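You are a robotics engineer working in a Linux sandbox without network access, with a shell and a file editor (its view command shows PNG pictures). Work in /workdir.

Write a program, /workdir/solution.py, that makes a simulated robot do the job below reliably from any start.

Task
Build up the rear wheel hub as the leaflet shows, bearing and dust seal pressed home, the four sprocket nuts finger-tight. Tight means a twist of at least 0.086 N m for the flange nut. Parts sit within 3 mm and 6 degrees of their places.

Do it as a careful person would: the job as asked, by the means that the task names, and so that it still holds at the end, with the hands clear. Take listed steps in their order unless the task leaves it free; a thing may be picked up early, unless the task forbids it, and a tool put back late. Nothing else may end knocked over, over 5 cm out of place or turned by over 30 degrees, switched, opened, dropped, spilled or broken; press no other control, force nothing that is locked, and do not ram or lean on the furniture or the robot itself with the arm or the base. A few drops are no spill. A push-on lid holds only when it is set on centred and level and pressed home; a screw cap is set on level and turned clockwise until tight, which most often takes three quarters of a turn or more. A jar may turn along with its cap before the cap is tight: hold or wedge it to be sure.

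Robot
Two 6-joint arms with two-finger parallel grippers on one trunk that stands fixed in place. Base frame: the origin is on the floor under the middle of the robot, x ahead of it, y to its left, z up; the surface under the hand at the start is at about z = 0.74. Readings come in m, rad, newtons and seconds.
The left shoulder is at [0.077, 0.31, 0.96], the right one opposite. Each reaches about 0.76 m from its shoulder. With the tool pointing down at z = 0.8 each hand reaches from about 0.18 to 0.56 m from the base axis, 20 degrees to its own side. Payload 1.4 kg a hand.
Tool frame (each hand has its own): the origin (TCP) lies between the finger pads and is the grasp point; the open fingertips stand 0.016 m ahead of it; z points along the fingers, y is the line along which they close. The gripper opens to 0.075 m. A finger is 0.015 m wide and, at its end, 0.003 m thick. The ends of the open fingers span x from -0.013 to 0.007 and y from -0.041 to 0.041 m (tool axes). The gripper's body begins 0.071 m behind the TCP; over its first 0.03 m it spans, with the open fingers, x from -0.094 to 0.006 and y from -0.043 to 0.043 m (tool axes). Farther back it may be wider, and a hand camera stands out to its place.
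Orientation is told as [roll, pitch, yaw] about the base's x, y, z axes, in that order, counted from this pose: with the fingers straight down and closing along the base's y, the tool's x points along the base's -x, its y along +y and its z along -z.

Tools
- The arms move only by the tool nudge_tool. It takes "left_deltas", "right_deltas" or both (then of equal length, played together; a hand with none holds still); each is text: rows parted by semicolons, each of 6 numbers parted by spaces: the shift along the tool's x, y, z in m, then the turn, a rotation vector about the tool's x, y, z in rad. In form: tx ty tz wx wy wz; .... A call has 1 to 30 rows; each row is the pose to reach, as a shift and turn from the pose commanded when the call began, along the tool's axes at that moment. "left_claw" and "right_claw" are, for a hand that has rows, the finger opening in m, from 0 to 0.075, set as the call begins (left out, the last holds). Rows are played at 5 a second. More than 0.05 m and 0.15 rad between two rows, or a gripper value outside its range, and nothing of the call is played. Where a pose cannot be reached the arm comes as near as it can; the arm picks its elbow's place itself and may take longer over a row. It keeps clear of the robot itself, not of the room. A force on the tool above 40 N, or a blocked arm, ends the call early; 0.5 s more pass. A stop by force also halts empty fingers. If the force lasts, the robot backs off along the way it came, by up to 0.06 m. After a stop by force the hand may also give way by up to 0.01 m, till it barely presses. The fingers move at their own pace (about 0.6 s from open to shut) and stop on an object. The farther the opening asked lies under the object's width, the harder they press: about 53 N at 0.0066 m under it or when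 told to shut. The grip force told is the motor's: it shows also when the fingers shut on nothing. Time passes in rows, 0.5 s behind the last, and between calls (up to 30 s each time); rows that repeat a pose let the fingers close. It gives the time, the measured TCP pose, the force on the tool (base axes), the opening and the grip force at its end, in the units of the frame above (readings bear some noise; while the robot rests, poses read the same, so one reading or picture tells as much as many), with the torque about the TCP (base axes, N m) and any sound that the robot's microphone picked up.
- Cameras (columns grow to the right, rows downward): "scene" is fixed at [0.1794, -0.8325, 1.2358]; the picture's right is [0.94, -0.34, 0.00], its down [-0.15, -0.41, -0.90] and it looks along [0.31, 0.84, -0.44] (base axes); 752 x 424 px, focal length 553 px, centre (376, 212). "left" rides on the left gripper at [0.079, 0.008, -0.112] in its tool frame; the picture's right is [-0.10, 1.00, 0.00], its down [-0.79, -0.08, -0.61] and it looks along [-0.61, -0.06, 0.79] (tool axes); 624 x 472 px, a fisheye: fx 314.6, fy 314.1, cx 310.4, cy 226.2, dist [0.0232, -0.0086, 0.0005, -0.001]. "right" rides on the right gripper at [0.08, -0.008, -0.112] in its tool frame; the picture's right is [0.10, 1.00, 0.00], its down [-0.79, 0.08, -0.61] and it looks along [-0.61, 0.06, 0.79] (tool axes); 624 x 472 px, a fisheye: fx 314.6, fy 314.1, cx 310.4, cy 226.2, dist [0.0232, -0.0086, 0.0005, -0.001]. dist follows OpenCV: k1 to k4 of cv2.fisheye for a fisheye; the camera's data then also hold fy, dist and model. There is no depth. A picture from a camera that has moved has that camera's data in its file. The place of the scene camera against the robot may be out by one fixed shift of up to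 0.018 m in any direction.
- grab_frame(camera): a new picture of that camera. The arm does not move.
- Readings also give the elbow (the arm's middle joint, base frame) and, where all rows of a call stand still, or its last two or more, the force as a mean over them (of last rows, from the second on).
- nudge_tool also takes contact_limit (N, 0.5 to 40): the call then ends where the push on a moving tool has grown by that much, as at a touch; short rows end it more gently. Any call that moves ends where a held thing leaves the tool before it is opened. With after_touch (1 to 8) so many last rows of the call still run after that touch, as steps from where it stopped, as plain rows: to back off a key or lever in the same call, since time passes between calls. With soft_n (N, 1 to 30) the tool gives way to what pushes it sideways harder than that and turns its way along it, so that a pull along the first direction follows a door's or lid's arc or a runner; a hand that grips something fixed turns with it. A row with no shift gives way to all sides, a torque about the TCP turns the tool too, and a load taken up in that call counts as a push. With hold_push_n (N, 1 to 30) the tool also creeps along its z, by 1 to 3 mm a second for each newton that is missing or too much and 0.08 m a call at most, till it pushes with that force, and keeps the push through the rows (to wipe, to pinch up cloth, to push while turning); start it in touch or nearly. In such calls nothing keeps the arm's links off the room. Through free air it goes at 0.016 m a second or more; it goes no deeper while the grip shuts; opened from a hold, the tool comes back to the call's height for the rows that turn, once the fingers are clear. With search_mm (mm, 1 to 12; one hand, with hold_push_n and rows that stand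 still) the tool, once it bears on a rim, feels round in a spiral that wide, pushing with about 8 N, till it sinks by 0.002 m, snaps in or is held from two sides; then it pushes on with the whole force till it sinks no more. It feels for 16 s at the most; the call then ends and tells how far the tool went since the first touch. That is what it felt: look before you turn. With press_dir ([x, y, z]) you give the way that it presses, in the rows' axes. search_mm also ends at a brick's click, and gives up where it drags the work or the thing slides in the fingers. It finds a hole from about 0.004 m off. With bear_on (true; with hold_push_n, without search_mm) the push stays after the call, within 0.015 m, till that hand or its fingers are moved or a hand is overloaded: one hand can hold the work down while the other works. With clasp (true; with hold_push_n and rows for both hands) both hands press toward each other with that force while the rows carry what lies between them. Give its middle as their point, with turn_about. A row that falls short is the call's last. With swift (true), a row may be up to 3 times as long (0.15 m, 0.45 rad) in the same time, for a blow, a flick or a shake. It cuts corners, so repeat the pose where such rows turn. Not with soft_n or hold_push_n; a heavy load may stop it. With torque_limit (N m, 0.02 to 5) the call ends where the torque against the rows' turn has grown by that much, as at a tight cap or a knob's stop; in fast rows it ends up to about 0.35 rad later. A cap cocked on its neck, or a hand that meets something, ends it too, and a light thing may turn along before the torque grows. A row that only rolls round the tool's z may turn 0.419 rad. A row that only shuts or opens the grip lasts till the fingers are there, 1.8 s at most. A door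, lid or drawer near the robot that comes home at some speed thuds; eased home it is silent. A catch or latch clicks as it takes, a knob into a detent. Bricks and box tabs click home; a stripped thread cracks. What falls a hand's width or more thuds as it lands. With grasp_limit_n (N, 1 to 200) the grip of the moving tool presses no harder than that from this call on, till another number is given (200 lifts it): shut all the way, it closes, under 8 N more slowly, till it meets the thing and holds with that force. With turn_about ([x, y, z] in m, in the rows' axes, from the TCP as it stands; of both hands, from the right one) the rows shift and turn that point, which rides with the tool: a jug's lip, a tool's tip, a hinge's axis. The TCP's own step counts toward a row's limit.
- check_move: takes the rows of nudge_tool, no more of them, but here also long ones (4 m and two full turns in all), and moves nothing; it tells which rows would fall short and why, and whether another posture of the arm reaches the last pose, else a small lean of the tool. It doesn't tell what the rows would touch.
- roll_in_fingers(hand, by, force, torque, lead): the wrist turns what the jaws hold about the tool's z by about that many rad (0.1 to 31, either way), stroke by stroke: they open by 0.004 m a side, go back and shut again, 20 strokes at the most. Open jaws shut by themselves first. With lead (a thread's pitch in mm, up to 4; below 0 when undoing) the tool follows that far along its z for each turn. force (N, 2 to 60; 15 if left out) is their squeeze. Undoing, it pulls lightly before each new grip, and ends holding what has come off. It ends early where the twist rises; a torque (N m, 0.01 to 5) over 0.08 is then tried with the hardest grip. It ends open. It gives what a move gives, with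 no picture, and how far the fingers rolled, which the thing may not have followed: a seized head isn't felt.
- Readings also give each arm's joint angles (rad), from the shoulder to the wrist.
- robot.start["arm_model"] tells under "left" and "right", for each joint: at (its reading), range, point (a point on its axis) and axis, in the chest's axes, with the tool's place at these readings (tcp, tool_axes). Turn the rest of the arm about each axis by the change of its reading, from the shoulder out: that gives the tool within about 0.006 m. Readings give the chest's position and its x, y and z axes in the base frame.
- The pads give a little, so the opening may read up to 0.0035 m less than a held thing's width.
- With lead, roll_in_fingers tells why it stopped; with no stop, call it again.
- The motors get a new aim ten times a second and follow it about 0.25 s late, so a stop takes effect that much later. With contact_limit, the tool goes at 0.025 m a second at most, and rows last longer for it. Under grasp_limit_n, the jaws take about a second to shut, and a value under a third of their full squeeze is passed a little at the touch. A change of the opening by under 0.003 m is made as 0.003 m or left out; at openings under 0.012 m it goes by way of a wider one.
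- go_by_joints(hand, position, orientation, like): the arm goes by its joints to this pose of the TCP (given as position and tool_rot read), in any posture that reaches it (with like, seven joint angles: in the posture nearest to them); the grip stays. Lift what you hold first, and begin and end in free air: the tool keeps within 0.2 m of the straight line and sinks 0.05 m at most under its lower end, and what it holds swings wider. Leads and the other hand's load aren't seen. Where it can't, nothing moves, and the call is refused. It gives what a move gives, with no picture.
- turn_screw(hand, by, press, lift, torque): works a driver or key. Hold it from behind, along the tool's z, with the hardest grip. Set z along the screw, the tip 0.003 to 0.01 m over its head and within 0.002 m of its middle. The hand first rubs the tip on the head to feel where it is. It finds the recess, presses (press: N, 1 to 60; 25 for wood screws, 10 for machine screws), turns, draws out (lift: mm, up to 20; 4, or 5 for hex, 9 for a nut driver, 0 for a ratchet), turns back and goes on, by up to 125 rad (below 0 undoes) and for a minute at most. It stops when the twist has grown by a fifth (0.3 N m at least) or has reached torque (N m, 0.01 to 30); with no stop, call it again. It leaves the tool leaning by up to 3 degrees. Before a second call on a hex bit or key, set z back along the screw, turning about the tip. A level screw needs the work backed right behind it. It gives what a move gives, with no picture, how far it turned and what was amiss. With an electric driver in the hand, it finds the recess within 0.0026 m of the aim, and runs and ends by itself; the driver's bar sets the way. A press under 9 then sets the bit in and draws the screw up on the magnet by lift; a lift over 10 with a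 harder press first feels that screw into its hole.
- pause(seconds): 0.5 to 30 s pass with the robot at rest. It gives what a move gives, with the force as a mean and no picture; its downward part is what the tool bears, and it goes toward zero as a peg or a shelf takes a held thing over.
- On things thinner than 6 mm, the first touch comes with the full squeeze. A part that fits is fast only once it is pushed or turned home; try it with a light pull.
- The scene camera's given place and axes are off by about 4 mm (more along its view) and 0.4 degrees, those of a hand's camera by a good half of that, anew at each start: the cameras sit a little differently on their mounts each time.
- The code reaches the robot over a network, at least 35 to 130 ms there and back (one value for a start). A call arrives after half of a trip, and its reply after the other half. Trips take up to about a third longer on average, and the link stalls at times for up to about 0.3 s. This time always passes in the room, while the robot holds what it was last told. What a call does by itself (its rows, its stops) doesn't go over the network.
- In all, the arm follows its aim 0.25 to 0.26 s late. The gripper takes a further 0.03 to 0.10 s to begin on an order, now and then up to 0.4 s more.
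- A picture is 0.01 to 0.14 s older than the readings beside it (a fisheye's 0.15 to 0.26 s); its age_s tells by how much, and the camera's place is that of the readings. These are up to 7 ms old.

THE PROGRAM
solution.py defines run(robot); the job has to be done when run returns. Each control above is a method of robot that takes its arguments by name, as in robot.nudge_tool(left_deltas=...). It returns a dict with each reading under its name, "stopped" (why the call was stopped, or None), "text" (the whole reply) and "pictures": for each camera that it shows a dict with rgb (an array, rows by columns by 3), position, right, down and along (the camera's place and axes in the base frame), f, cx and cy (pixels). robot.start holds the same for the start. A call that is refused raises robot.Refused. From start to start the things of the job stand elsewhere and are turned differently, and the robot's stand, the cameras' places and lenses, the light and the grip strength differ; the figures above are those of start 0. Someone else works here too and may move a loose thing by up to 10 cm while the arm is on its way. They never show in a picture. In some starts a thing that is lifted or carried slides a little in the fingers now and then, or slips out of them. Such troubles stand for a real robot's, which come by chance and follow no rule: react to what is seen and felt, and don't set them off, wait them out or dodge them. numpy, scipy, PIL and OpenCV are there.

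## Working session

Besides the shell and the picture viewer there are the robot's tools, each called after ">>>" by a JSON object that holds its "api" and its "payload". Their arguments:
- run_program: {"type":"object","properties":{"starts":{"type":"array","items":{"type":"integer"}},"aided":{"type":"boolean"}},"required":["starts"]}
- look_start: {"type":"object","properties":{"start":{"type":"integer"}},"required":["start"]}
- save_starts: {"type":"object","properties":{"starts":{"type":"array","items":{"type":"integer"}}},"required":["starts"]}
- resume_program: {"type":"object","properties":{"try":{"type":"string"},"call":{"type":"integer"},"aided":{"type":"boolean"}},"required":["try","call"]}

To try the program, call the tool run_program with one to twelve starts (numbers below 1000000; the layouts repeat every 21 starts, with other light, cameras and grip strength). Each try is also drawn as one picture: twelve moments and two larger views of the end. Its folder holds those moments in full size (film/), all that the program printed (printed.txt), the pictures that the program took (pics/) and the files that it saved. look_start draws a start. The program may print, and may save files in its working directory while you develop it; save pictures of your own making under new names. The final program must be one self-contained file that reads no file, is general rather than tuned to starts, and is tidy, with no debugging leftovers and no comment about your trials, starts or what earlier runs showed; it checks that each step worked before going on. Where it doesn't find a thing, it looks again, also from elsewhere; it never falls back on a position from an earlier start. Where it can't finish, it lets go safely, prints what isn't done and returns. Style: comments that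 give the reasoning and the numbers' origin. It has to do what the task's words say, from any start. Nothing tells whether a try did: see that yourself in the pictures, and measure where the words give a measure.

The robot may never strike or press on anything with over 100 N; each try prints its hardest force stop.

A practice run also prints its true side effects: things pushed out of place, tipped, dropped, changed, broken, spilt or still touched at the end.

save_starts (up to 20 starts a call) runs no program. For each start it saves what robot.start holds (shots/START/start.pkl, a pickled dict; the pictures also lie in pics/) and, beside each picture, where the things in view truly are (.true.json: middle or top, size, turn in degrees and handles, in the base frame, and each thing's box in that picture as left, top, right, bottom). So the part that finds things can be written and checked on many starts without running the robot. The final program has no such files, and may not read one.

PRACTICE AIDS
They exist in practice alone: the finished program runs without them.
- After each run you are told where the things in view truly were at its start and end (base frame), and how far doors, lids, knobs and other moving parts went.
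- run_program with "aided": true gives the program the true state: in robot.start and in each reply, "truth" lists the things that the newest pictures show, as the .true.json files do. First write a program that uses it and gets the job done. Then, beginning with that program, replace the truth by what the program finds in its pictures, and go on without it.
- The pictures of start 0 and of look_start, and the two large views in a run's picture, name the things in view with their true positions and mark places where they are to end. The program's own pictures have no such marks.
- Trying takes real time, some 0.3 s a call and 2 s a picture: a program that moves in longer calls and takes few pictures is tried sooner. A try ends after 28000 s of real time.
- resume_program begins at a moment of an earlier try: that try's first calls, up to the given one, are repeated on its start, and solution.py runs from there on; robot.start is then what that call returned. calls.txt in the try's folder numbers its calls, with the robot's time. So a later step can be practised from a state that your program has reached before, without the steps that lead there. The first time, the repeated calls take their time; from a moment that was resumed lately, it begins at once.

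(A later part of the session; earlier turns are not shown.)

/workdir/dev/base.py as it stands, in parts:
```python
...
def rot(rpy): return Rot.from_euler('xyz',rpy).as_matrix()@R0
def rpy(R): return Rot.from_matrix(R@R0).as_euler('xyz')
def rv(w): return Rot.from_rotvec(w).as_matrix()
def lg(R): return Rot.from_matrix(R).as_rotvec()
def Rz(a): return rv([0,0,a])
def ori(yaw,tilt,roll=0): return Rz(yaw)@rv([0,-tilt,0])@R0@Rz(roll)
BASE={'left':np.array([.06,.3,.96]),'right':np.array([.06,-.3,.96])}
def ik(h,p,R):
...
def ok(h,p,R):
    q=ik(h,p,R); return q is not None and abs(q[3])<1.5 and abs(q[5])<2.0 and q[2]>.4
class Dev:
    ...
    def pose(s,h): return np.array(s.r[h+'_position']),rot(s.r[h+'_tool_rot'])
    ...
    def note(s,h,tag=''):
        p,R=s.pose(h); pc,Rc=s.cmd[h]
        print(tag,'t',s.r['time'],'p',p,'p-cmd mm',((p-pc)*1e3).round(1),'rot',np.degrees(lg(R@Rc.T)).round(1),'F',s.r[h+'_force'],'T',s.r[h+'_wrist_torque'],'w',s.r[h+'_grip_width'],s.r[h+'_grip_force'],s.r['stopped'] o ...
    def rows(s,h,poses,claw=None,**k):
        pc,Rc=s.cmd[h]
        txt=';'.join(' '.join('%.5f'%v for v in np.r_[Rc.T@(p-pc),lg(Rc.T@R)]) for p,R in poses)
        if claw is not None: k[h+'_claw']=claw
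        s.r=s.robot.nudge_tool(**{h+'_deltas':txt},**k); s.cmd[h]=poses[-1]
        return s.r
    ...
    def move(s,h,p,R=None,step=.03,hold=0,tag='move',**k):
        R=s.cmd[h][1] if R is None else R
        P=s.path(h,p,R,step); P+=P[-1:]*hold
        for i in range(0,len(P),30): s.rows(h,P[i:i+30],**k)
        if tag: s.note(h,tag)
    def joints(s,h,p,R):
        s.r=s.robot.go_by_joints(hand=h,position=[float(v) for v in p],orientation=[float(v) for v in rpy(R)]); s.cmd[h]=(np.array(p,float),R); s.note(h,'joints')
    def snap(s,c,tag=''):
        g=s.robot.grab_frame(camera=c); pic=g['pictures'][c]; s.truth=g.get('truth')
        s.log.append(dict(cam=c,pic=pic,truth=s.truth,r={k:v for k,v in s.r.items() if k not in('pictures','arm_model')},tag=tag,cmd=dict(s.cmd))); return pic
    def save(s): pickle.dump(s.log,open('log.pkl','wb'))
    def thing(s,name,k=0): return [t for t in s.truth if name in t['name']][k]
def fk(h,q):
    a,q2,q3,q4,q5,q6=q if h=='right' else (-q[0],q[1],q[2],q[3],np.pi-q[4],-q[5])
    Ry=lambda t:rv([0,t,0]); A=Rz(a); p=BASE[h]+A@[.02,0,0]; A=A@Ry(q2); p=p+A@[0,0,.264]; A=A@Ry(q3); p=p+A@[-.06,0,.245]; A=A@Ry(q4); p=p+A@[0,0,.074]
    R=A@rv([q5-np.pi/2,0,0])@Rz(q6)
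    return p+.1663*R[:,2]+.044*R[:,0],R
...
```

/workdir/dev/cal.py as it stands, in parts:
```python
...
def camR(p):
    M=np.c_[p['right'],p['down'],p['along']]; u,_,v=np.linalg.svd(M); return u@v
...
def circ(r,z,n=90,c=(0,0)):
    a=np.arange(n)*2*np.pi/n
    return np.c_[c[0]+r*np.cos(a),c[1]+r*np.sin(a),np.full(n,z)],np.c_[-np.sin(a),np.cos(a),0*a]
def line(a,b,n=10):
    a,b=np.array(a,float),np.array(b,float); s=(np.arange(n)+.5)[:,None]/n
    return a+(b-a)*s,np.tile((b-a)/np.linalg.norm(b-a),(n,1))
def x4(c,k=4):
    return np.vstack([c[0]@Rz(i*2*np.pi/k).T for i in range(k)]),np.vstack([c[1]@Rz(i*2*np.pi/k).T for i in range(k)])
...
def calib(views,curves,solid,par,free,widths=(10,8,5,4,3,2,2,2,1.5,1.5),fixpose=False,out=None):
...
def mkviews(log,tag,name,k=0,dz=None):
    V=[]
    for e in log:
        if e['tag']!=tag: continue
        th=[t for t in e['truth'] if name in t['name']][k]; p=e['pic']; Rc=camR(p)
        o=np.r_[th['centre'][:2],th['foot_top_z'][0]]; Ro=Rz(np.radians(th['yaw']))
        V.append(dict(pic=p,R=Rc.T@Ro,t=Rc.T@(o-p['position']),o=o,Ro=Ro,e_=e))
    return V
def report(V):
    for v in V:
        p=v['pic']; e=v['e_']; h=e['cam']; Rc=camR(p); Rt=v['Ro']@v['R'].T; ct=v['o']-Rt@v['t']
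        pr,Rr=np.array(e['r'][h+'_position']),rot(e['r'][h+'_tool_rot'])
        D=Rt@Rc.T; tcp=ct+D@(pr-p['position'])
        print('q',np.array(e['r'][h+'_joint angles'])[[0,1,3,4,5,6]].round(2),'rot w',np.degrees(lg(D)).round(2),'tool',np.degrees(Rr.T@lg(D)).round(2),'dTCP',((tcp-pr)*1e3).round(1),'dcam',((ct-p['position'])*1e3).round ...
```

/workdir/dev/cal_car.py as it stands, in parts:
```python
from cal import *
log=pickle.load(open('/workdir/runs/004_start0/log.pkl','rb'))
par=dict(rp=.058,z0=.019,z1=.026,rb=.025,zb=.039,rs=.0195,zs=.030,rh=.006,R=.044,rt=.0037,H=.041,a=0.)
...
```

View /workdir/v/m.png

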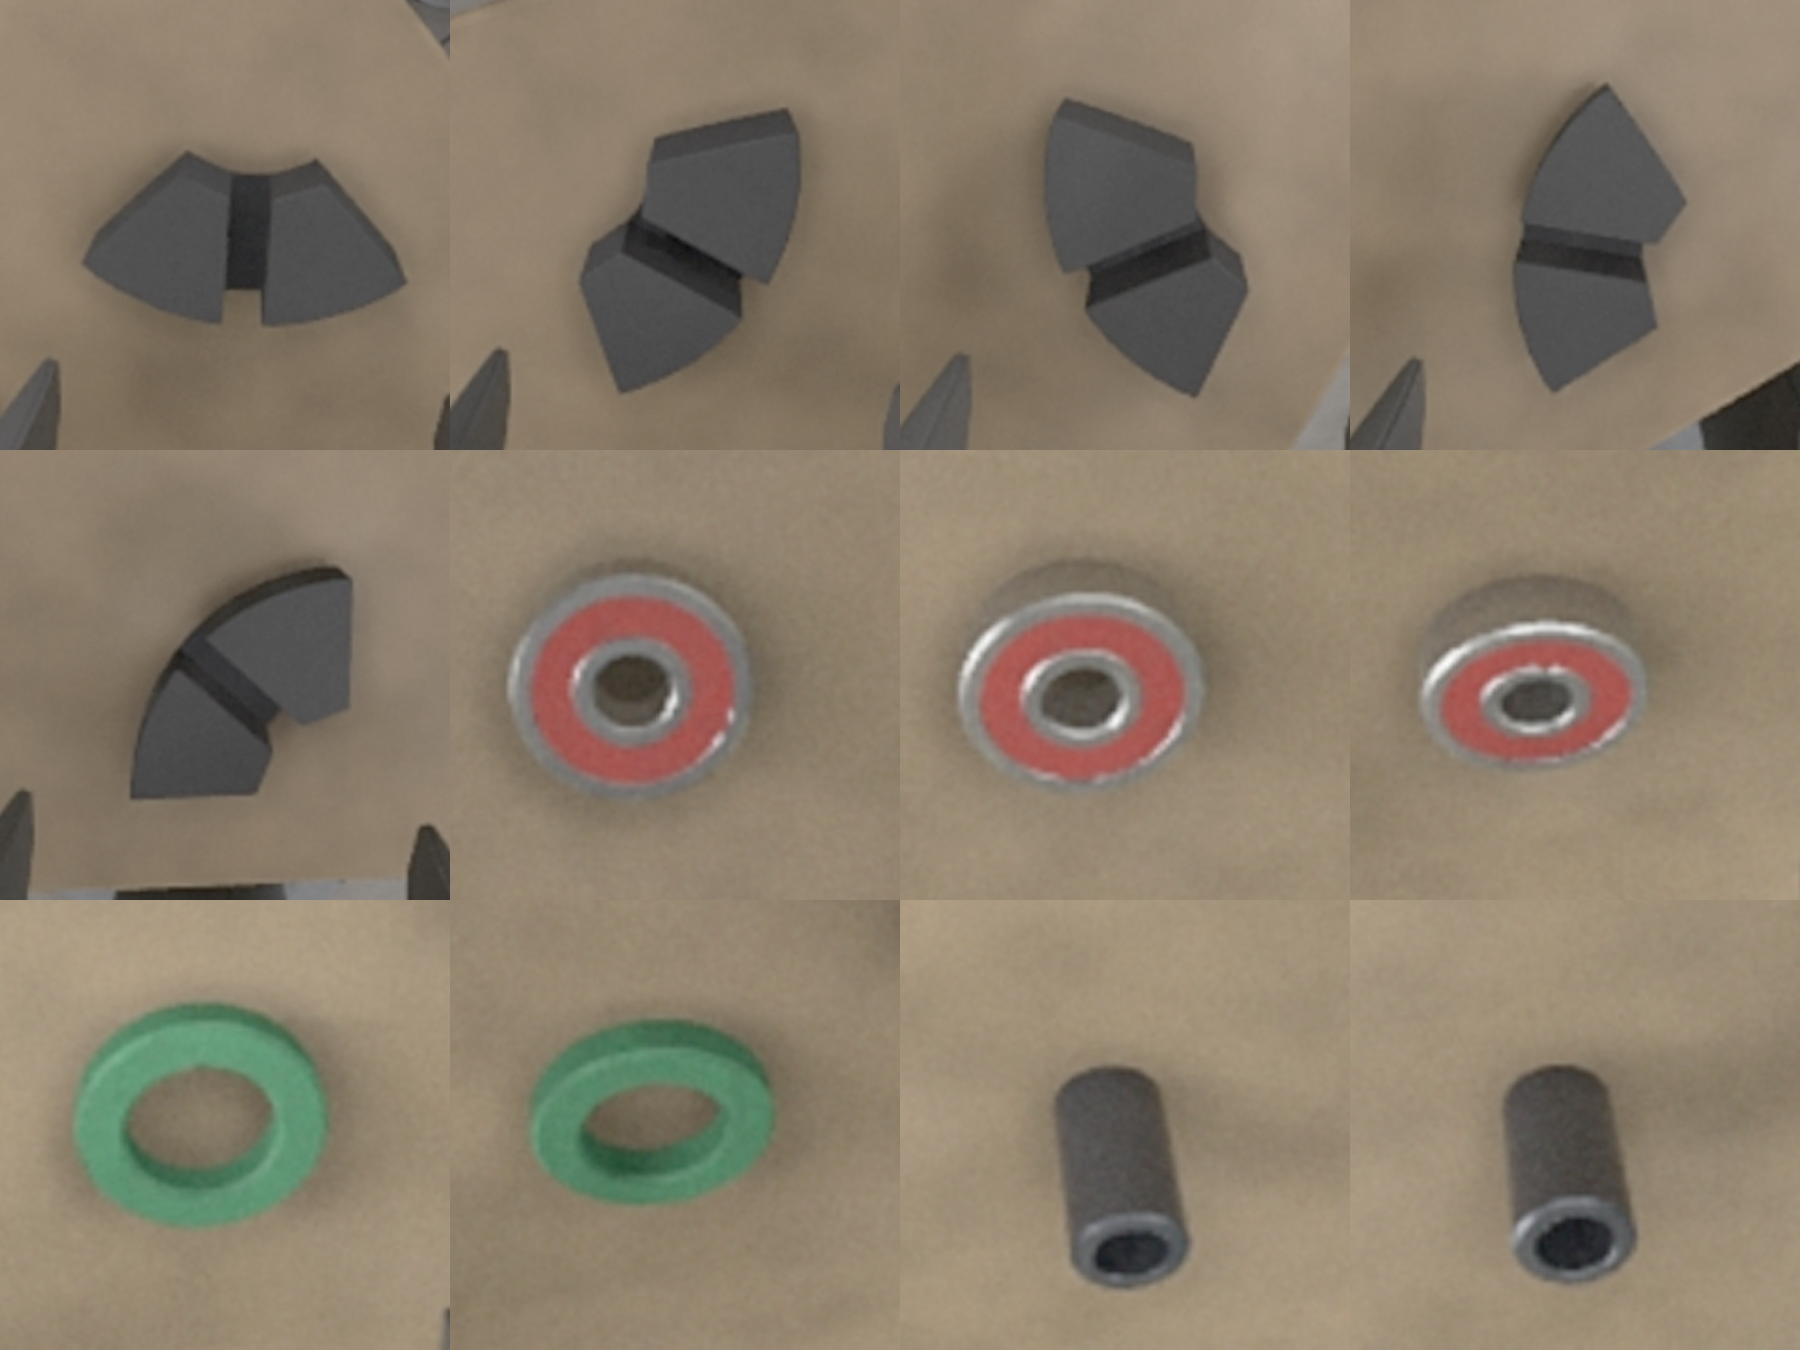

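```bash
cd /workdir/dev; cat >> cal.py <<'EOF'
def fixcam(V,w=(0.004,-0.008,-.06)):
    for v in V:
        p=v['pic']; e=v['e_']; h=e['cam']; Rr=rot(e['r'][h+'_tool_rot']); pr=np.array(e['r'][h+'_position'])
        D=Rr@rv(w)@Rr.T; ax=pr-.044*Rr[:,0]; c=ax+D@(p['position']-ax); Rc=D@camR(p)
        v['R']=Rc.T@v['Ro']; v['t']=Rc.T@(v['o']-c)
def arc(r,z,a0,a1,n):
    a=a0+(a1-a0)*(np.arange(n)+.5)/n
    return np.c_[r*np.cos(a),r*np.sin(a),np.full(n,z)],np.c_[-np.sin(a),np.cos(a),0*a]
def mir(c): return np.vstack([c[0],c[0]*[1,-1,1]]),np.vstack([c[1],c[1]*[1,-1,1]])
EOF
cat > cal_dam.py <<'EOF'
from cal import *
log=pickle.load(open('/workdir/runs/006_start0/log.pkl','rb'))
par=dict(r0=.025,r1=.055,H=.022,s=.0045,g=.0035,zb=.004,g0=.0035)
def curves(p):
    C={}
    for nm,z in(('t',p['H']),('b',0)):
        a0=lambda r:np.arcsin(p['s']/r); ai=np.pi/4-np.arcsin(p['g0']/p['r0']); ao=np.pi/4-np.arcsin(p['g']/p['r1'])
        P=lambda r,a,z=z:[r*np.cos(a),r*np.sin(a),z]
        C[nm+'i']=mir(arc(p['r0'],z,a0(p['r0']),ai,8)); C[nm+'o']=mir(arc(p['r1'],z,a0(p['r1']),ao,20))
        C[nm+'e']=mir(line(P(p['r0'],ai),P(p['r1'],ao),16))
        if nm=='t':
            C['s']=mir(line(P(p['r0'],a0(p['r0'])),P(p['r1'],a0(p['r1'])),16))
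            for k,(r,a) in enumerate([(p['r0'],ai),(p['r1'],ao),(p['r0'],a0(p['r0'])),(p['r1'],a0(p['r1']))]): C['v%d'%k]=mir(line(P(r,a,.004),P(r,a),6))
    C['br']=arc(p['r1'],p['zb'],-.06,.06,5)
    return C
def solid(X,p):
    x,y,z=X[...,0],abs(X[...,1]),X[...,2]; r=np.hypot(x,y); e=3e-4
    return (r>p['r0']+e)&(r<p['r1']-e)&(z>e)&((x-y)/2**.5>p['g']+e)&np.where(y>p['s']+e,z<p['H']-e,z<p['zb']-e)
V=mkviews(log,'dam','damper')[:5]
for v in V: v['o']=v['o']-v['Ro']@[.0375,0,0]
fixcam(V)
calib(V,curves,solid,par,[k for k in par if k not in('H',)],widths=(12,10,8,6,6,5,5,4,4,3,3,2,2,2,1.5,1.5),out='/workdir/v/m.png'); report(V)
log=pickle.load(open('/workdir/runs/004_start0/log.pkl','rb'))
par=dict(rb=.026,H=.006,R=.045,rs=.0045,RL=.05,rl=.009,rt=.074,rr=.067)
def curves(p):
    C={}
    for nm,z in(('t',p['H']),('b',0)):
        C[nm+'b']=circ(p['rb'],z,60); C[nm+'s']=x4(circ(p['rs'],z,12,(p['R']*.7071,p['R']*.7071))); C[nm+'l']=x4(circ(p['rl'],z,24,(p['RL'],0)))
    return C
def solid(X,p):
    r=np.hypot(X[...,0],X[...,1]); z=X[...,2]; e=2e-4; x,y=abs(X[...,0]),abs(X[...,1]); x,y=np.maximum(x,y),np.minimum(x,y)
    return (z>e)&(z<p['H']-e)&(r>p['rb']+e)&(r<.07)&(np.hypot(x-p['RL'],y)>p['rl']+e)&(np.hypot(x-p['R']*.7071,y-p['R']*.7071)>p['rs']+e)
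V=mkviews(log,'spr','chain'); fixcam(V)
calib(V,curves,solid,par,['rb','rs','RL','rl'],widths=(12,10,8,6,6,5,5,4,4,3,3,2,2,2,1.5,1.5),out='/workdir/v/m2.png'); report(V)
a=cv2.imread('/workdir/v/m.png'); b=cv2.imread('/workdir/v/m2.png')
cv2.imwrite('/workdir/v/m.png',np.vstack([a[:600],b[:600]]))
EOF
python3 cal_dam.py
```

```text
{'r0': 24.4, 'r1': 55.55, 'H': 22.0, 's': 4.55, 'g': 2.84, 'zb': -5.93, 'g0': 2.96}
ti 80 bias 0.10 mad 0.54 str 13.9 | to 200 bias -0.15 mad 0.21 str 17.2 | te 160 bias 0.19 mad 0.23 str 22.6 | s 160 bias -0.14 mad 0.26 str 14.8 | v0 51 bias 0.08 mad 0.32 str 27.6 | v1 38 bias 0.02 mad 0.72 str 19.9 | v2 48 bias 0.29 mad 0.56 str 12.1 | v3 49 bias 0.22 mad 0.49 str 26.0 | bi 36 bias 0.06 mad 0.26 str 26.2 | bo 51 bias 0.14 mad 0.23 str 19.8 | be 80 bias -0.03 mad 0.10 str 28.3 | br 15 bias -0.21 mad 0.56 str 25.8 | 
q [0.76 0.9  1.19 1.05 1.57 0.06] rot w [-6.72  6.52  3.19] tool [ 0.97  9.31 -3.2 ] dTCP [ 8.7  3.3 -8.9] dcam [25.  14.5  2.6]
q [0.63 0.82 1.39 0.95 1.57 1.03] rot w [-0.15 -0.04  3.54] tool [ 0.13 -0.13 -3.54] dTCP [-5.4 -0.1  1.2] dcam [-6.8 -4.5  1.1]
q [ 0.88  0.78  1.44  0.93  1.57 -0.92] rot w [-0.79  0.82  3.05] tool [-0.95  0.62 -3.05] dTCP [ 6.1 -2.1  0.6] dcam [11.6  0.9  1.2]
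q [ 0.94  0.66  1.64  0.86  1.66 -1.45] rot w [-1.28  1.12  3.68] tool [-1.34  0.09 -3.83] dTCP [6.4 1.6 1.1] dcam [11.1  8.1  0.8]
q [ 0.92  0.54  1.84  0.72  1.66 -2.05] rot w [ 3.41 -4.88  3.28] tool [ 4.54  4.2  -2.81] dTCP [-2.7 -0.1 -3.9] dcam [-12.8  -3.8   1.1]
{'rb': 26.29, 'H': 6.0, 'R': 45.0, 'rs': 4.34, 'RL': 50.03, 'rl': 8.8, 'rt': 74.0, 'rr': 67.0}
tb 300 bias -0.01 mad 0.16 str 9.1 | ts 240 bias -0.04 mad 0.12 str 19.1 | tl 480 bias -0.04 mad 0.12 str 12.9 | bb 169 bias 0.02 mad 0.14 str 9.0 | bs 85 bias 0.18 mad 0.51 str 7.9 | bl 221 bias 0.17 mad 0.25 str 8.5 | 
q [0.06 1.   0.85 1.08 1.59 0.06] rot w [-0.6  -0.77  3.78] tool [-0.21 -0.78 -3.81] dTCP [-3.7 -0.2  0. ] dcam [-4.3 -6.  -1.2]
q [0.06 1.17 0.65 1.11 1.59 0.06] rot w [-0.57 -0.63  3.81] tool [-0.24 -0.64 -3.84] dTCP [-3.6 -0.3 -0.4] dcam [-3.9 -6.1 -1.4]
q [0.06 0.6  1.78 0.18 1.6  0.06] rot w [-1.62 -0.61  3.16] tool [-0.41 -0.6  -3.53] dTCP [-4.7 -2.6 -0.3] dcam [-4.6 -8.3 -1.3]
q [-0.06  0.78  1.35  0.7   1.56  1.14] rot w [-1.31 -0.63  3.56] tool [-0.54 -0.4  -3.79] dTCP [-5.5  4.5 -0.3] dcam [-10.9   2.3  -2.7]
q [ 0.16  0.77  1.41  0.67  1.62 -1.04] rot w [-0.47 -0.23  3.67] tool [-0.01 -0.64 -3.65] dTCP [ 0.9 -3.4  1.6] dcam [ 5.5 -5.8  2. ]
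```

View /workdir/v/m.png

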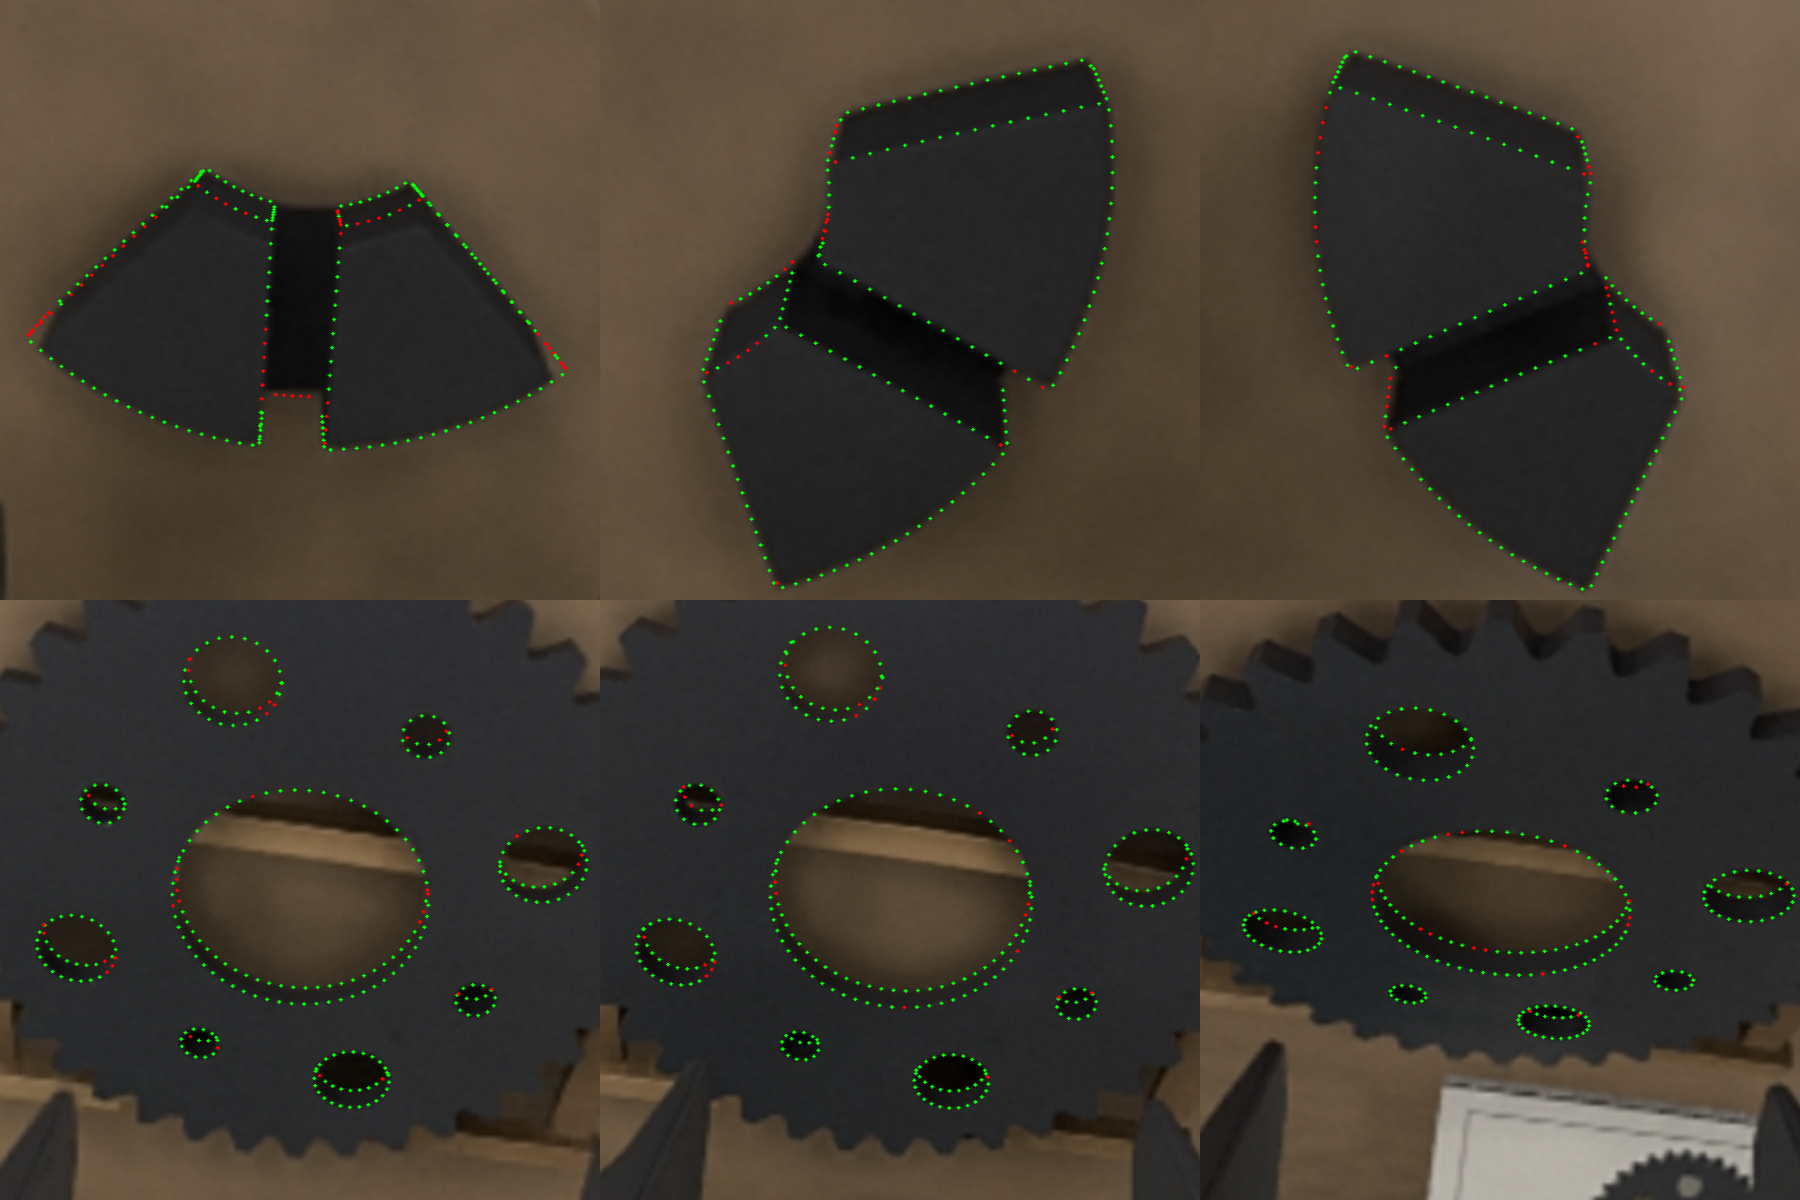

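```bash
cd /workdir
cat >> dev/base.py <<'EOF'
def go(d,h,p,R,claw=None):
    q0,q1=ik(h,*d.cmd[h]),ik(h,p,R); n=1
    while True:
        P=[fk(h,q0+(q1-q0)*i/n) for i in range(n+1)]
        if all(np.linalg.norm(a[0]-b[0])<.04 and np.linalg.norm(lg(a[1].T@b[1]))<.14 for a,b in zip(P,P[1:])): break
        n+=1
    P=P[1:]+P[-1:]
    for i in range(0,len(P),30): d.rows(h,P[i:i+30],claw=claw)
    if np.linalg.norm(d.pose(h)[0]-p)>.012: d.note(h,'OFF'); d.joints(h,p,R)
def view(d,h,c,dist,yaw,tilt,roll=0,tag='',zmin=.785):
    R=ori(yaw,tilt,roll); cam=np.array([.08,-.008 if h=='right' else .008,-.112]); ray=np.array([-.35,0,.94])
    p=c-R@(cam+ray*dist)
    if not ok(h,p,R) or p[2]<zmin: return False
    go(d,h,p,R); d.snap(h,tag); return True
EOF
cat > dev/e4.py <<'EOF'
def run(robot):
    d=Dev(robot); rng=np.random.default_rng(1)
    hub=np.array(d.thing('hub')['centre'])+[0,0,.02]
    park={'left':[.25,.42,.98],'right':[.25,-.42,.98]}
    for h in BASE: d.joints(h,park[h],ori(0,0))
    for h in BASE:
        az=np.arctan2(*(hub-BASE[h])[1::-1]); n=0
        for k in range(3000):
            c=hub+np.r_[rng.uniform(-.07,.07,2),0]
            if view(d,h,c,rng.uniform(.19,.3),az+rng.uniform(-1.3,1.3),rng.uniform(-.15,.55),rng.uniform(-1.2,1.2)*(k%2),'hub',.87): n+=1
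            if n>=16: break
        if h=='right':
            d.snap('scene')
            for nm in('carrier','chain'):
                c0=np.array(d.thing(nm)['centre']) if any(nm in t['name'] for t in d.truth) else None
                if c0 is None: continue
                az=np.arctan2(*(c0-BASE[h])[1::-1]); n=0
                for k in range(3000):
                    if view(d,h,c0,rng.uniform(.19,.24),az+rng.uniform(-1.3,1.3),rng.uniform(-.15,.55),0,nm[:3],.84): n+=1
                    if n>=4: break
        go(d,h,park[h],ori(0,0))
    h='left'
    go(d,'right',[.36,-.06,.92],ori(np.pi/2,0)); go(d,h,[.36,.09,.93],ori(-np.pi/2,0.4)); d.snap(h,'fing')
    go(d,'right',[.36,-.04,.92],ori(0,0)); d.snap(h,'fing')
    go(d,'right',[.36,-.04,.92],ori(0,0),claw=0); d.move('right',*d.cmd['right'],hold=3); d.snap(h,'fing'); d.snap('right','shut')
    go(d,'right',[.36,-.02,.92],ori(-np.pi/4,0)); d.snap(h,'fing')
    d.save()
EOF
cat dev/base.py dev/e4.py > solution.py
```

```text
(no output)
```

>>> {"api": "run_program", "payload": {"starts": [1,7,14], "aided": true}}

```text
start 1: the program crashed; ended at 119 s after 88 calls; force stops 0; side effects: none; picture: runs/007_start1/film.png
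truly, at the start (base frame, m): rear wheel hub middle [0.521, 0.034, 0.771], turned -78.0 degrees; black distance tube middle [0.593, 0.425, 0.757], turned -112.0 degrees; rubber damper middle [0.681, 0.281, 0.751], turned 113.0 degrees; rubber damper middle [0.461, 0.378, 0.751], turned -100.0 degrees; rubber damper middle [0.574, 0.218, 0.751], turned -31.0 degrees; rubber damper middle [0.379, 0.303, 0.751], turned 126.0 degrees; sprocket carrier middle [0.553, -0.446, 0.761], turned -38.0 degrees; chain sprocket middle [0.572, -0.225, 0.752], turned -65.0 degrees; wheel bearing middle [0.345, -0.14, 0.746], turned 74.0 degrees; green dust seal middle [0.385, 0.142, 0.744], turned -129.0 degrees; flange nut middle [0.422, -0.252, 0.746], turned -15.0 degrees; flange nut middle [0.411, -0.344, 0.746], turned -28.0 degrees; flange nut middle [0.393, -0.145, 0.746], turned 106.0 degrees; flange nut middle [0.367, -0.293, 0.746], turned 66.0 degrees
truly, at the end (base frame, m): rear wheel hub middle [0.521, 0.034, 0.771], turned -78.0 degrees; black distance tube middle [0.593, 0.425, 0.757], turned -112.0 degrees; rubber damper middle [0.681, 0.281, 0.751], turned 113.0 degrees; rubber damper middle [0.461, 0.378, 0.751], turned -100.0 degrees; rubber damper middle [0.574, 0.218, 0.751], turned -31.0 degrees; rubber damper middle [0.379, 0.303, 0.751], turned 126.0 degrees; sprocket carrier middle [0.553, -0.446, 0.761], turned -38.0 degrees; chain sprocket middle [0.572, -0.225, 0.752], turned -65.0 degrees; silver axle collar middle [0.646, 0.121, 0.751], turned 52.0 degrees; wheel bearing middle [0.345, -0.14, 0.746], turned 74.0 degrees; green dust seal middle [0.385, 0.142, 0.744], turned -129.0 degrees; flange nut middle [0.422, -0.252, 0.746], turned -15.0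 degrees; flange nut middle [0.411, -0.344, 0.746], turned -28.0 degrees; flange nut middle [0.393, -0.145, 0.746], turned 106.0 degrees; flange nut middle [0.367, -0.293, 0.746], turned 66.0 degrees; rear hub leaflet middle [0.789, 0.025, 0.873], turned -90.0 degrees
joints t 0.9 p [0.2515 0.4209 0.9796] p-cmd mm [ 1.5  0.9 -0.4] rot [0.1 0.  0. ] F [4.5, 2.1, 3.5] T [0.01, 0.03, 0.05] w 0.0751 0.1  
joints t 2.2 p [ 0.2512 -0.4211  0.9796] p-cmd mm [ 1.2 -1.1 -0.4] rot [-0.4  0.2  0.1] F [2.3, 0.6, 1.2] T [0.01, 0.0, -0.01] w 0.0751 0.1  
OFF t 119.2 p [0.3625 0.1057 0.9316] p-cmd mm [ 2.5 15.7  1.6] rot [1.  0.7 3.4] F [-2.6, 0.7, 0.0] T [0.0, -0.05, 0.06] w 0.0751 0.1  ['left hand out of reach, approached as far as the arm can: row 12 (row 12: the arm would meet the other arm; short by 0.015 m and 0.052 rad)']
Traceback (most recent call last):
  File "solution.py", line 101, in run
    go(d,'right',[.36,-.06,.92],ori(np.pi/2,0)); go(d,h,[.36,.09,.93],ori(-np.pi/2,0.4)); d.snap(h,'fing')
                                                 ~~^^^^^^^^^^^^^^^^^^^^^^^^^^^^^^^^^^^^^
  File "solution.py", line 73, in go
    if np.linalg.norm(d.pose(h)[0]-p)>.012: d.note(h,'OFF'); d.joints(h,p,R)
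                                                             ~~~~~~~~^^^^^^^
  File "solution.py", line 49, in joints
    s.r=s.robot.go_by_joints(hand=h,position=[float(v) for v in p],orientation=[float(v) for v in rpy(R)]); s.cmd[h]=(np.array(p,float),R); s.note(h,'joints')
        ~~~~~~~~~~~~~~~~~~~~^^^^^^^^^^^^^^^^^^^^^^^^^^^^^^^^^^^^^^^^^^^^^^^^^^^^^^^^^^^^^^^^^^^^^^^^^^^^^^
Refused: it found no way there; nothing moved

start 7: the program crashed; ended at 121 s after 88 calls; force stops 0; side effects: none; picture: runs/007_start7/film.png
truly, at the start (base frame, m): rear wheel hub middle [0.456, 0.002, 0.771], turned -49.0 degrees; black distance tube middle [0.651, 0.215, 0.757], turned 11.0 degrees; rubber damper middle [0.426, 0.172, 0.751], turned -13.0 degrees; rubber damper middle [0.524, 0.166, 0.751], turned -96.0 degrees; rubber damper middle [0.413, 0.34, 0.751], turned -56.0 degrees; rubber damper middle [0.53, 0.293, 0.751], turned 18.0 degrees; sprocket carrier middle [0.419, -0.186, 0.761], turned -91.0 degrees; chain sprocket middle [0.601, -0.226, 0.752], turned -74.0 degrees; silver axle collar middle [0.341, 0.247, 0.751], turned 116.0 degrees; wheel bearing middle [0.344, 0.165, 0.746], turned 66.0 degrees; green dust seal middle [0.638, -0.009, 0.744], turned 171.0 degrees; flange nut middle [0.309, -0.195, 0.746], turned -132.0 degrees; flange nut middle [0.489, -0.392, 0.746], turned 112.0 degrees; flange nut middle [0.669, -0.371, 0.746], turned 69.0 degrees; flange nut middle [0.491, -0.345, 0.746], turned -158.0 degrees
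truly, at the end (base frame, m): rear wheel hub middle [0.456, 0.002, 0.771], turned -49.0 degrees; black distance tube middle [0.651, 0.215, 0.757], turned 11.0 degrees; rubber damper middle [0.426, 0.172, 0.751], turned -13.0 degrees; rubber damper middle [0.524, 0.166, 0.751], turned -96.0 degrees; rubber damper middle [0.413, 0.34, 0.751], turned -56.0 degrees; rubber damper middle [0.53, 0.293, 0.751], turned 18.0 degrees; sprocket carrier middle [0.419, -0.186, 0.761], turned -91.0 degrees; chain sprocket middle [0.601, -0.226, 0.752], turned -74.0 degrees; silver axle collar middle [0.341, 0.247, 0.751], turned 116.0 degrees; wheel bearing middle [0.344, 0.165, 0.746], turned 66.0 degrees; green dust seal middle [0.638, -0.009, 0.744], turned 171.0 degrees; flange nut middle [0.309, -0.195, 0.746], turned -132.0 degrees; flange nut middle [0.489, -0.392, 0.746], turned 112.0 degrees; flange nut middle [0.669, -0.371, 0.746], turned 69.0 degrees; flange nut middle [0.491, -0.345, 0.746], turned -158.0 degrees; rear hub leaflet middle [0.789, -0.025, 0.873], turned -90.0 degrees
joints t 0.9 p [0.2513 0.422  0.9804] p-cmd mm [1.3 2.  0.4] rot [ 0.4  0.1 -0.1] F [2.1, 0.9, 0.1] T [0.04, 0.02, 0.01] w 0.0751 0.1  
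joints t 2.4 p [ 0.2513 -0.423   0.9801] p-cmd mm [ 1.3 -3.   0.1] rot [-0.7  0.2 -0.2] F [2.4, -0.9, 1.3] T [-0.07, 0.03, -0.03] w 0.0751 0.1  
OFF t 120.7 p [0.3618 0.1053 0.9346] p-cmd mm [ 1.8 15.3  4.6] rot [1.  0.3 3. ] F [-4.9, 3.0, -2.6] T [-0.03, -0.04, 0.0] w 0.0751 0.1  ['left hand out of reach, approached as far as the arm can: row 12 (row 12: the arm would meet the other arm; short by 0.014 m and 0.052 rad)']
Traceback (most recent call last):
  File "solution.py", line 101, in run
    go(d,'right',[.36,-.06,.92],ori(np.pi/2,0)); go(d,h,[.36,.09,.93],ori(-np.pi/2,0.4)); d.snap(h,'fing')
                                                 ~~^^^^^^^^^^^^^^^^^^^^^^^^^^^^^^^^^^^^^
  File "solution.py", line 73, in go
    if np.linalg.norm(d.pose(h)[0]-p)>.012: d.note(h,'OFF'); d.joints(h,p,R)
                                                             ~~~~~~~~^^^^^^^
  File "solution.py", line 49, in joints
    s.r=s.robot.go_by_joints(hand=h,position=[float(v) for v in p],orientation=[float(v) for v in rpy(R)]); s.cmd[h]=(np.array(p,float),R); s.note(h,'joints')
        ~~~~~~~~~~~~~~~~~~~~^^^^^^^^^^^^^^^^^^^^^^^^^^^^^^^^^^^^^^^^^^^^^^^^^^^^^^^^^^^^^^^^^^^^^^^^^^^^^^
Refused: it found no way there; nothing moved

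start 14: the program crashed; ended at 112 s after 90 calls; force stops 0; side effects: none; picture: runs/007_start14/film.png
truly, at the start (base frame, m): rear wheel hub middle [0.437, -0.022, 0.771], turned 85.0 degrees; black distance tube middle [0.658, -0.04, 0.757], turned 81.0 degrees; rubber damper middle [0.589, -0.012, 0.751], turned -77.0 degrees; rubber damper middle [0.363, 0.117, 0.751], turned 66.0 degrees; rubber damper middle [0.661, 0.222, 0.751], turned 94.0 degrees; rubber damper middle [0.377, 0.248, 0.751], turned -32.0 degrees; sprocket carrier middle [0.376, -0.305, 0.761], turned -176.0 degrees; chain sprocket middle [0.603, -0.275, 0.752], turned -70.0 degrees; silver axle collar middle [0.541, 0.221, 0.751], turned -49.0 degrees; wheel bearing middle [0.605, 0.095, 0.746], turned 173.0 degrees; green dust seal middle [0.526, 0.1, 0.744], turned -96.0 degrees; flange nut middle [0.41, -0.487, 0.746], turned 126.0 degrees; flange nut middle [0.556, -0.422, 0.746], turned -23.0 degrees; flange nut middle [0.467, -0.313, 0.746], turned 56.0 degrees; flange nut middle [0.457, -0.411, 0.746], turned 3.0 degrees
truly, at the end (base frame, m): rear wheel hub middle [0.437, -0.022, 0.771], turned 85.0 degrees; black distance tube middle [0.658, -0.04, 0.757], turned 81.0 degrees; rubber damper middle [0.589, -0.012, 0.751], turned -77.0 degrees; rubber damper middle [0.363, 0.117, 0.751], turned 66.0 degrees; rubber damper middle [0.661, 0.222, 0.751], turned 94.0 degrees; rubber damper middle [0.377, 0.248, 0.751], turned -32.0 degrees; sprocket carrier middle [0.376, -0.305, 0.761], turned -176.0 degrees; chain sprocket middle [0.603, -0.275, 0.752], turned -70.0 degrees; silver axle collar middle [0.541, 0.221, 0.751], turned -49.0 degrees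; wheel bearing middle [0.605, 0.095, 0.746], turned 173.0 degrees; green dust seal middle [0.526, 0.1, 0.744], turned -96.0 degrees; flange nut middle [0.41, -0.487, 0.746], turned 126.0 degrees; flange nut middle [0.556, -0.422, 0.746], turned -23.0 degrees; flange nut middle [0.467, -0.313, 0.746], turned 56.0 degrees; flange nut middle [0.457, -0.411, 0.746], turned 3.0 degrees; rear hub leaflet middle [0.795, -0.063, 0.873], turned -89.0 degrees
joints t 0.9 p [0.2508 0.4207 0.9801] p-cmd mm [0.8 0.7 0.1] rot [0.1 0.3 0.4] F [3.2, 0.1, 3.0] T [0.02, 0.14, 0.04] w 0.075 0.1  
joints t 2.3 p [ 0.2495 -0.4216  0.9801] p-cmd mm [-0.5 -1.6  0.1] rot [-0.5  0.2 -0.1] F [3.9, -1.7, 1.3] T [-0.01, 0.06, -0.03] w 0.075 0.1  
OFF t 79.1 p [ 0.427  -0.0824  0.924 ] p-cmd mm [10.7  6.3 -0.4] rot [ 1.8 -2.6  0.3] F [-3.3, -1.8, -2.2] T [0.16, -0.23, 0.02] w 0.075 0.0  
joints t 79.9 p [ 0.4277 -0.084   0.9236] p-cmd mm [11.4  4.7 -0.8] rot [ 1.7 -2.5  0.1] F [-8.2, -3.8, -2.6] T [0.15, -0.21, -0.03] w 0.075 0.1  
OFF t 91.4 p [ 0.6034 -0.2295  0.864 ] p-cmd mm [12.8  1.5 16.3] rot [ 1. -4.  0.] F [-7.7, -2.1, 0.3] T [0.04, -0.17, 0.03] w 0.075 0.1  
joints t 92.3 p [ 0.6072 -0.2285  0.852 ] p-cmd mm [16.6  2.5  4.3] rot [ 1.  -4.2  0. ] F [-9.8, -2.9, -1.3] T [0.06, -0.36, 0.07] w 0.075 0.1  
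OFF t 111.5 p [0.3638 0.1061 0.9319] p-cmd mm [ 3.8 16.1  1.9] rot [0.8 0.5 3.1] F [0.2, 0.4, 0.5] T [0.09, -0.01, 0.03] w 0.075 0.1  ['left hand out of reach, approached as far as the arm can: row 12 (row 12: the arm would meet the other arm; short by 0.015 m and 0.052 rad)']
Traceback (most recent call last):
  File "solution.py", line 101, in run
    go(d,'right',[.36,-.06,.92],ori(np.pi/2,0)); go(d,h,[.36,.09,.93],ori(-np.pi/2,0.4)); d.snap(h,'fing')
                                                 ~~^^^^^^^^^^^^^^^^^^^^^^^^^^^^^^^^^^^^^
  File "solution.py", line 73, in go
    if np.linalg.norm(d.pose(h)[0]-p)>.012: d.note(h,'OFF'); d.joints(h,p,R)
                                                             ~~~~~~~~^^^^^^^
  File "solution.py", line 49, in joints
    s.r=s.robot.go_by_joints(hand=h,position=[float(v) for v in p],orientation=[float(v) for v in rpy(R)]); s.cmd[h]=(np.array(p,float),R); s.note(h,'joints')
        ~~~~~~~~~~~~~~~~~~~~^^^^^^^^^^^^^^^^^^^^^^^^^^^^^^^^^^^^^^^^^^^^^^^^^^^^^^^^^^^^^^^^^^^^^^^^^^^^^^
Refused: it found no way there; nothing moved
```

```bash
cd /workdir; ls runs
```

```text
002_start1
003_start0
004_start0
005_start0
006_start0
007_start1
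007_start14
007_start7
```

```bash
cd /workdir/dev; cat >> cal.py <<'EOF'
import glob
def alltruth(i):
    out=[]
    for f in glob.glob(f'/workdir/shots/{i}/pics/*.true.json'):
        for t in json.load(open(f))['things']:
            if not any(t['name']==o['name'] and t['centre']==o['centre'] for o in out): out.append(t)
    return out
def loadpic(f):
    p={k:(np.array(v) if isinstance(v,list) else v) for k,v in json.load(open(f[:-4]+'.json')).items()}; p['rgb']=cv2.imread(f)[...,::-1].copy(); return p
def logfrompics(run,i):
    s=pickle.load(open(f'/workdir/shots/{i}/start.pkl','rb')); log=[]; T=alltruth(i)
    for f in sorted(glob.glob(f'/workdir/runs/{run}_start{i}/pics/*.png')):
        h=f[:-4].split('_')[-1]
        if h=='scene' or '/000_' in f: continue
        p=loadpic(f); p0=s['pictures'][h]; Rt=rot(s[h+'_tool_rot']); Rm=Rt.T@camR(p0); tm=Rt.T@(p0['position']-s[h+'_position'])
        R=camR(p)@Rm.T; t=p['position']-R@tm; q=ik(h,t,R)
        log.append(dict(cam=h,pic=p,truth=T,tag='',f=f,r={h+'_position':t,h+'_tool_rot':rpy(R),h+'_joint angles':np.insert(q,2,0)}))
    return log
EOF
cat > cal_arm.py <<'EOF'
from cal_hub import *
par={'rf': 72.0, 'zf1':50.28, 'zf0':46.52, 'zl1':8.8, 'zl0':6.82, 'ro':60.53, 'ri':56.26, 'H': 62.0, 'zb':61.53, 'rb':24.06, 'rs':18.86, 'zs':49.66, 'rh':10.02, 'zr':59.13, 'wr':2.58, 'zp':37.81}
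par={k:v/1e3 for k,v in par.items()}
import io,contextlib
out={}
for i in(1,7,14):
    L=logfrompics('007',i)
    for h in BASE:
        l=[e for e in L if e['cam']==h][:16]
        for e in l: e['tag']='hub'
        V=mkviews(l,'hub','hub')
        for v in V:
            best=None
            for wz in(-.07,0,.07):
                u=dict(v); fixcam([u],(0,0,wz))
                with contextlib.redirect_stdout(io.StringIO()): calib([u],curves,solid,dict(par),[],widths=(20,14,10,8,6,4,3,2,2,1.5))
                sc=np.mean((abs(u['e'])<.6)*(u['s']>8))
                if best is None or sc>best[0]: best=sc,u
            v.update(best[1]); v['sc']=best[0]
        print(i,h,np.round([v['sc'] for v in V],2)); 
        out[i,h]=[{k:v[k] for k in('R','t','o','Ro','sc')}|dict(r=v['e_']['r'],pic={k:x for k,x in v['pic'].items() if k!='rgb'}) for v in V]
pickle.dump(out,open('/workdir/v/arm.pkl','wb'))
EOF
time python3 cal_arm.py
cat > cal_arm2.py <<'EOF'
from cal import *
D=pickle.load(open('/workdir/v/arm.pkl','rb'))
for (i,h),V in D.items():
    V=[v for v in V if v['sc']>.5]
    for v in V:
        v['p'],v['Rr']=np.array(v['r'][h+'_position']),rot(v['r'][h+'_tool_rot']); v['q']=ik(h,v['p'],v['Rr'])
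        v['Rm']=v['Rr'].T@camR(v['pic']); v['tm']=v['Rr'].T@(v['pic']['position']-v['p'])
    def res(x,prior=True):
        r=[]
        for v in V:
            p,R=fk(h,v['q']+x[:6]); Rc=R@rv(x[6:9])@v['Rm']; c=p+R@(v['tm']+x[9:12])
            o=v['o']+x[12:15]; Ro=Rz(x[15])@v['Ro']
            r.append(np.r_[(c+Rc@(v['t']+v['R']@[0,0,.05])-o-[0,0,.05])/.0007,lg(Rc@v['R']@Ro.T)/.003])
        r=np.array(r)
        return np.r_[r.ravel(),x/np.r_[[.05]*6,[.005]*3,[.002]*3,[.0004]*3,.006]] if prior else r
    x=least_squares(res,np.zeros(16),loss='soft_l1').x; r=res(x,False)*([.7]*3+[.172]*3)
    print(i,h,len(V),'dq deg',np.degrees(x[:6]).round(2),'cam',np.degrees(x[6:9]).round(2),(x[9:12]*1e3).round(1),'hub',(x[12:15]*1e3).round(1),'rms',r.std(0).round(2))
EOF
python3 cal_arm2.py
```

```text
1 left [0.51 0.81 0.23 0.38 0.79 0.47 0.12 0.3  0.55 0.31 0.58 0.76 0.75 0.7  0.27 0.34]
1 right [0.19 0.11 0.13 0.15 0.11 0.16 0.13 0.09 0.16 0.15 0.1  0.1  0.08 0.12 0.15 0.11]
7 left [0.24 0.46 0.86 0.13 0.31 0.82 0.42 0.84 0.11 0.1  0.12 0.2  0.23 0.14 0.11 0.22]
7 right [0.84 0.85 0.8  0.74 0.81 0.84 0.85 0.82 0.84 0.81 0.82 0.8  0.83 0.86 0.81 0.4 ]
14 left [0.82 0.89 0.83 0.79 0.76 0.78 0.77 0.81 0.78 0.86 0.64 0.82 0.76 0.8  0.78 0.77]
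14 right [0.11 0.84 0.11 0.14 0.09 0.29 0.11 0.12 0.83 0.15 0.25 0.32 0.13 0.83 0.83 0.14]
1 left 8 dq deg [ 0.17  1.3  -1.29  2.88  1.46 -2.52] cam [ 0.   -0.29 -0.01] [-0.3  0.5 -1. ] hub [-5.9  0.2 -0.1] rms [0.64 1.33 0.99 0.75 0.82 0.15]
real	0m26.068s
user	0m25.720s
sys	0m0.244s
Traceback (most recent call last):
  File "/workdir/dev/cal_arm2.py", line 16, in <module>
    x=least_squares(res,np.zeros(16),loss='soft_l1').x; r=res(x,False)*([.7]*3+[.172]*3)
                                                          ~~~~~~~~~~~~^^~~~~~~~~~~~~~~~~
ValueError: operands could not be broadcast together with shapes (0,) (6,) 
```

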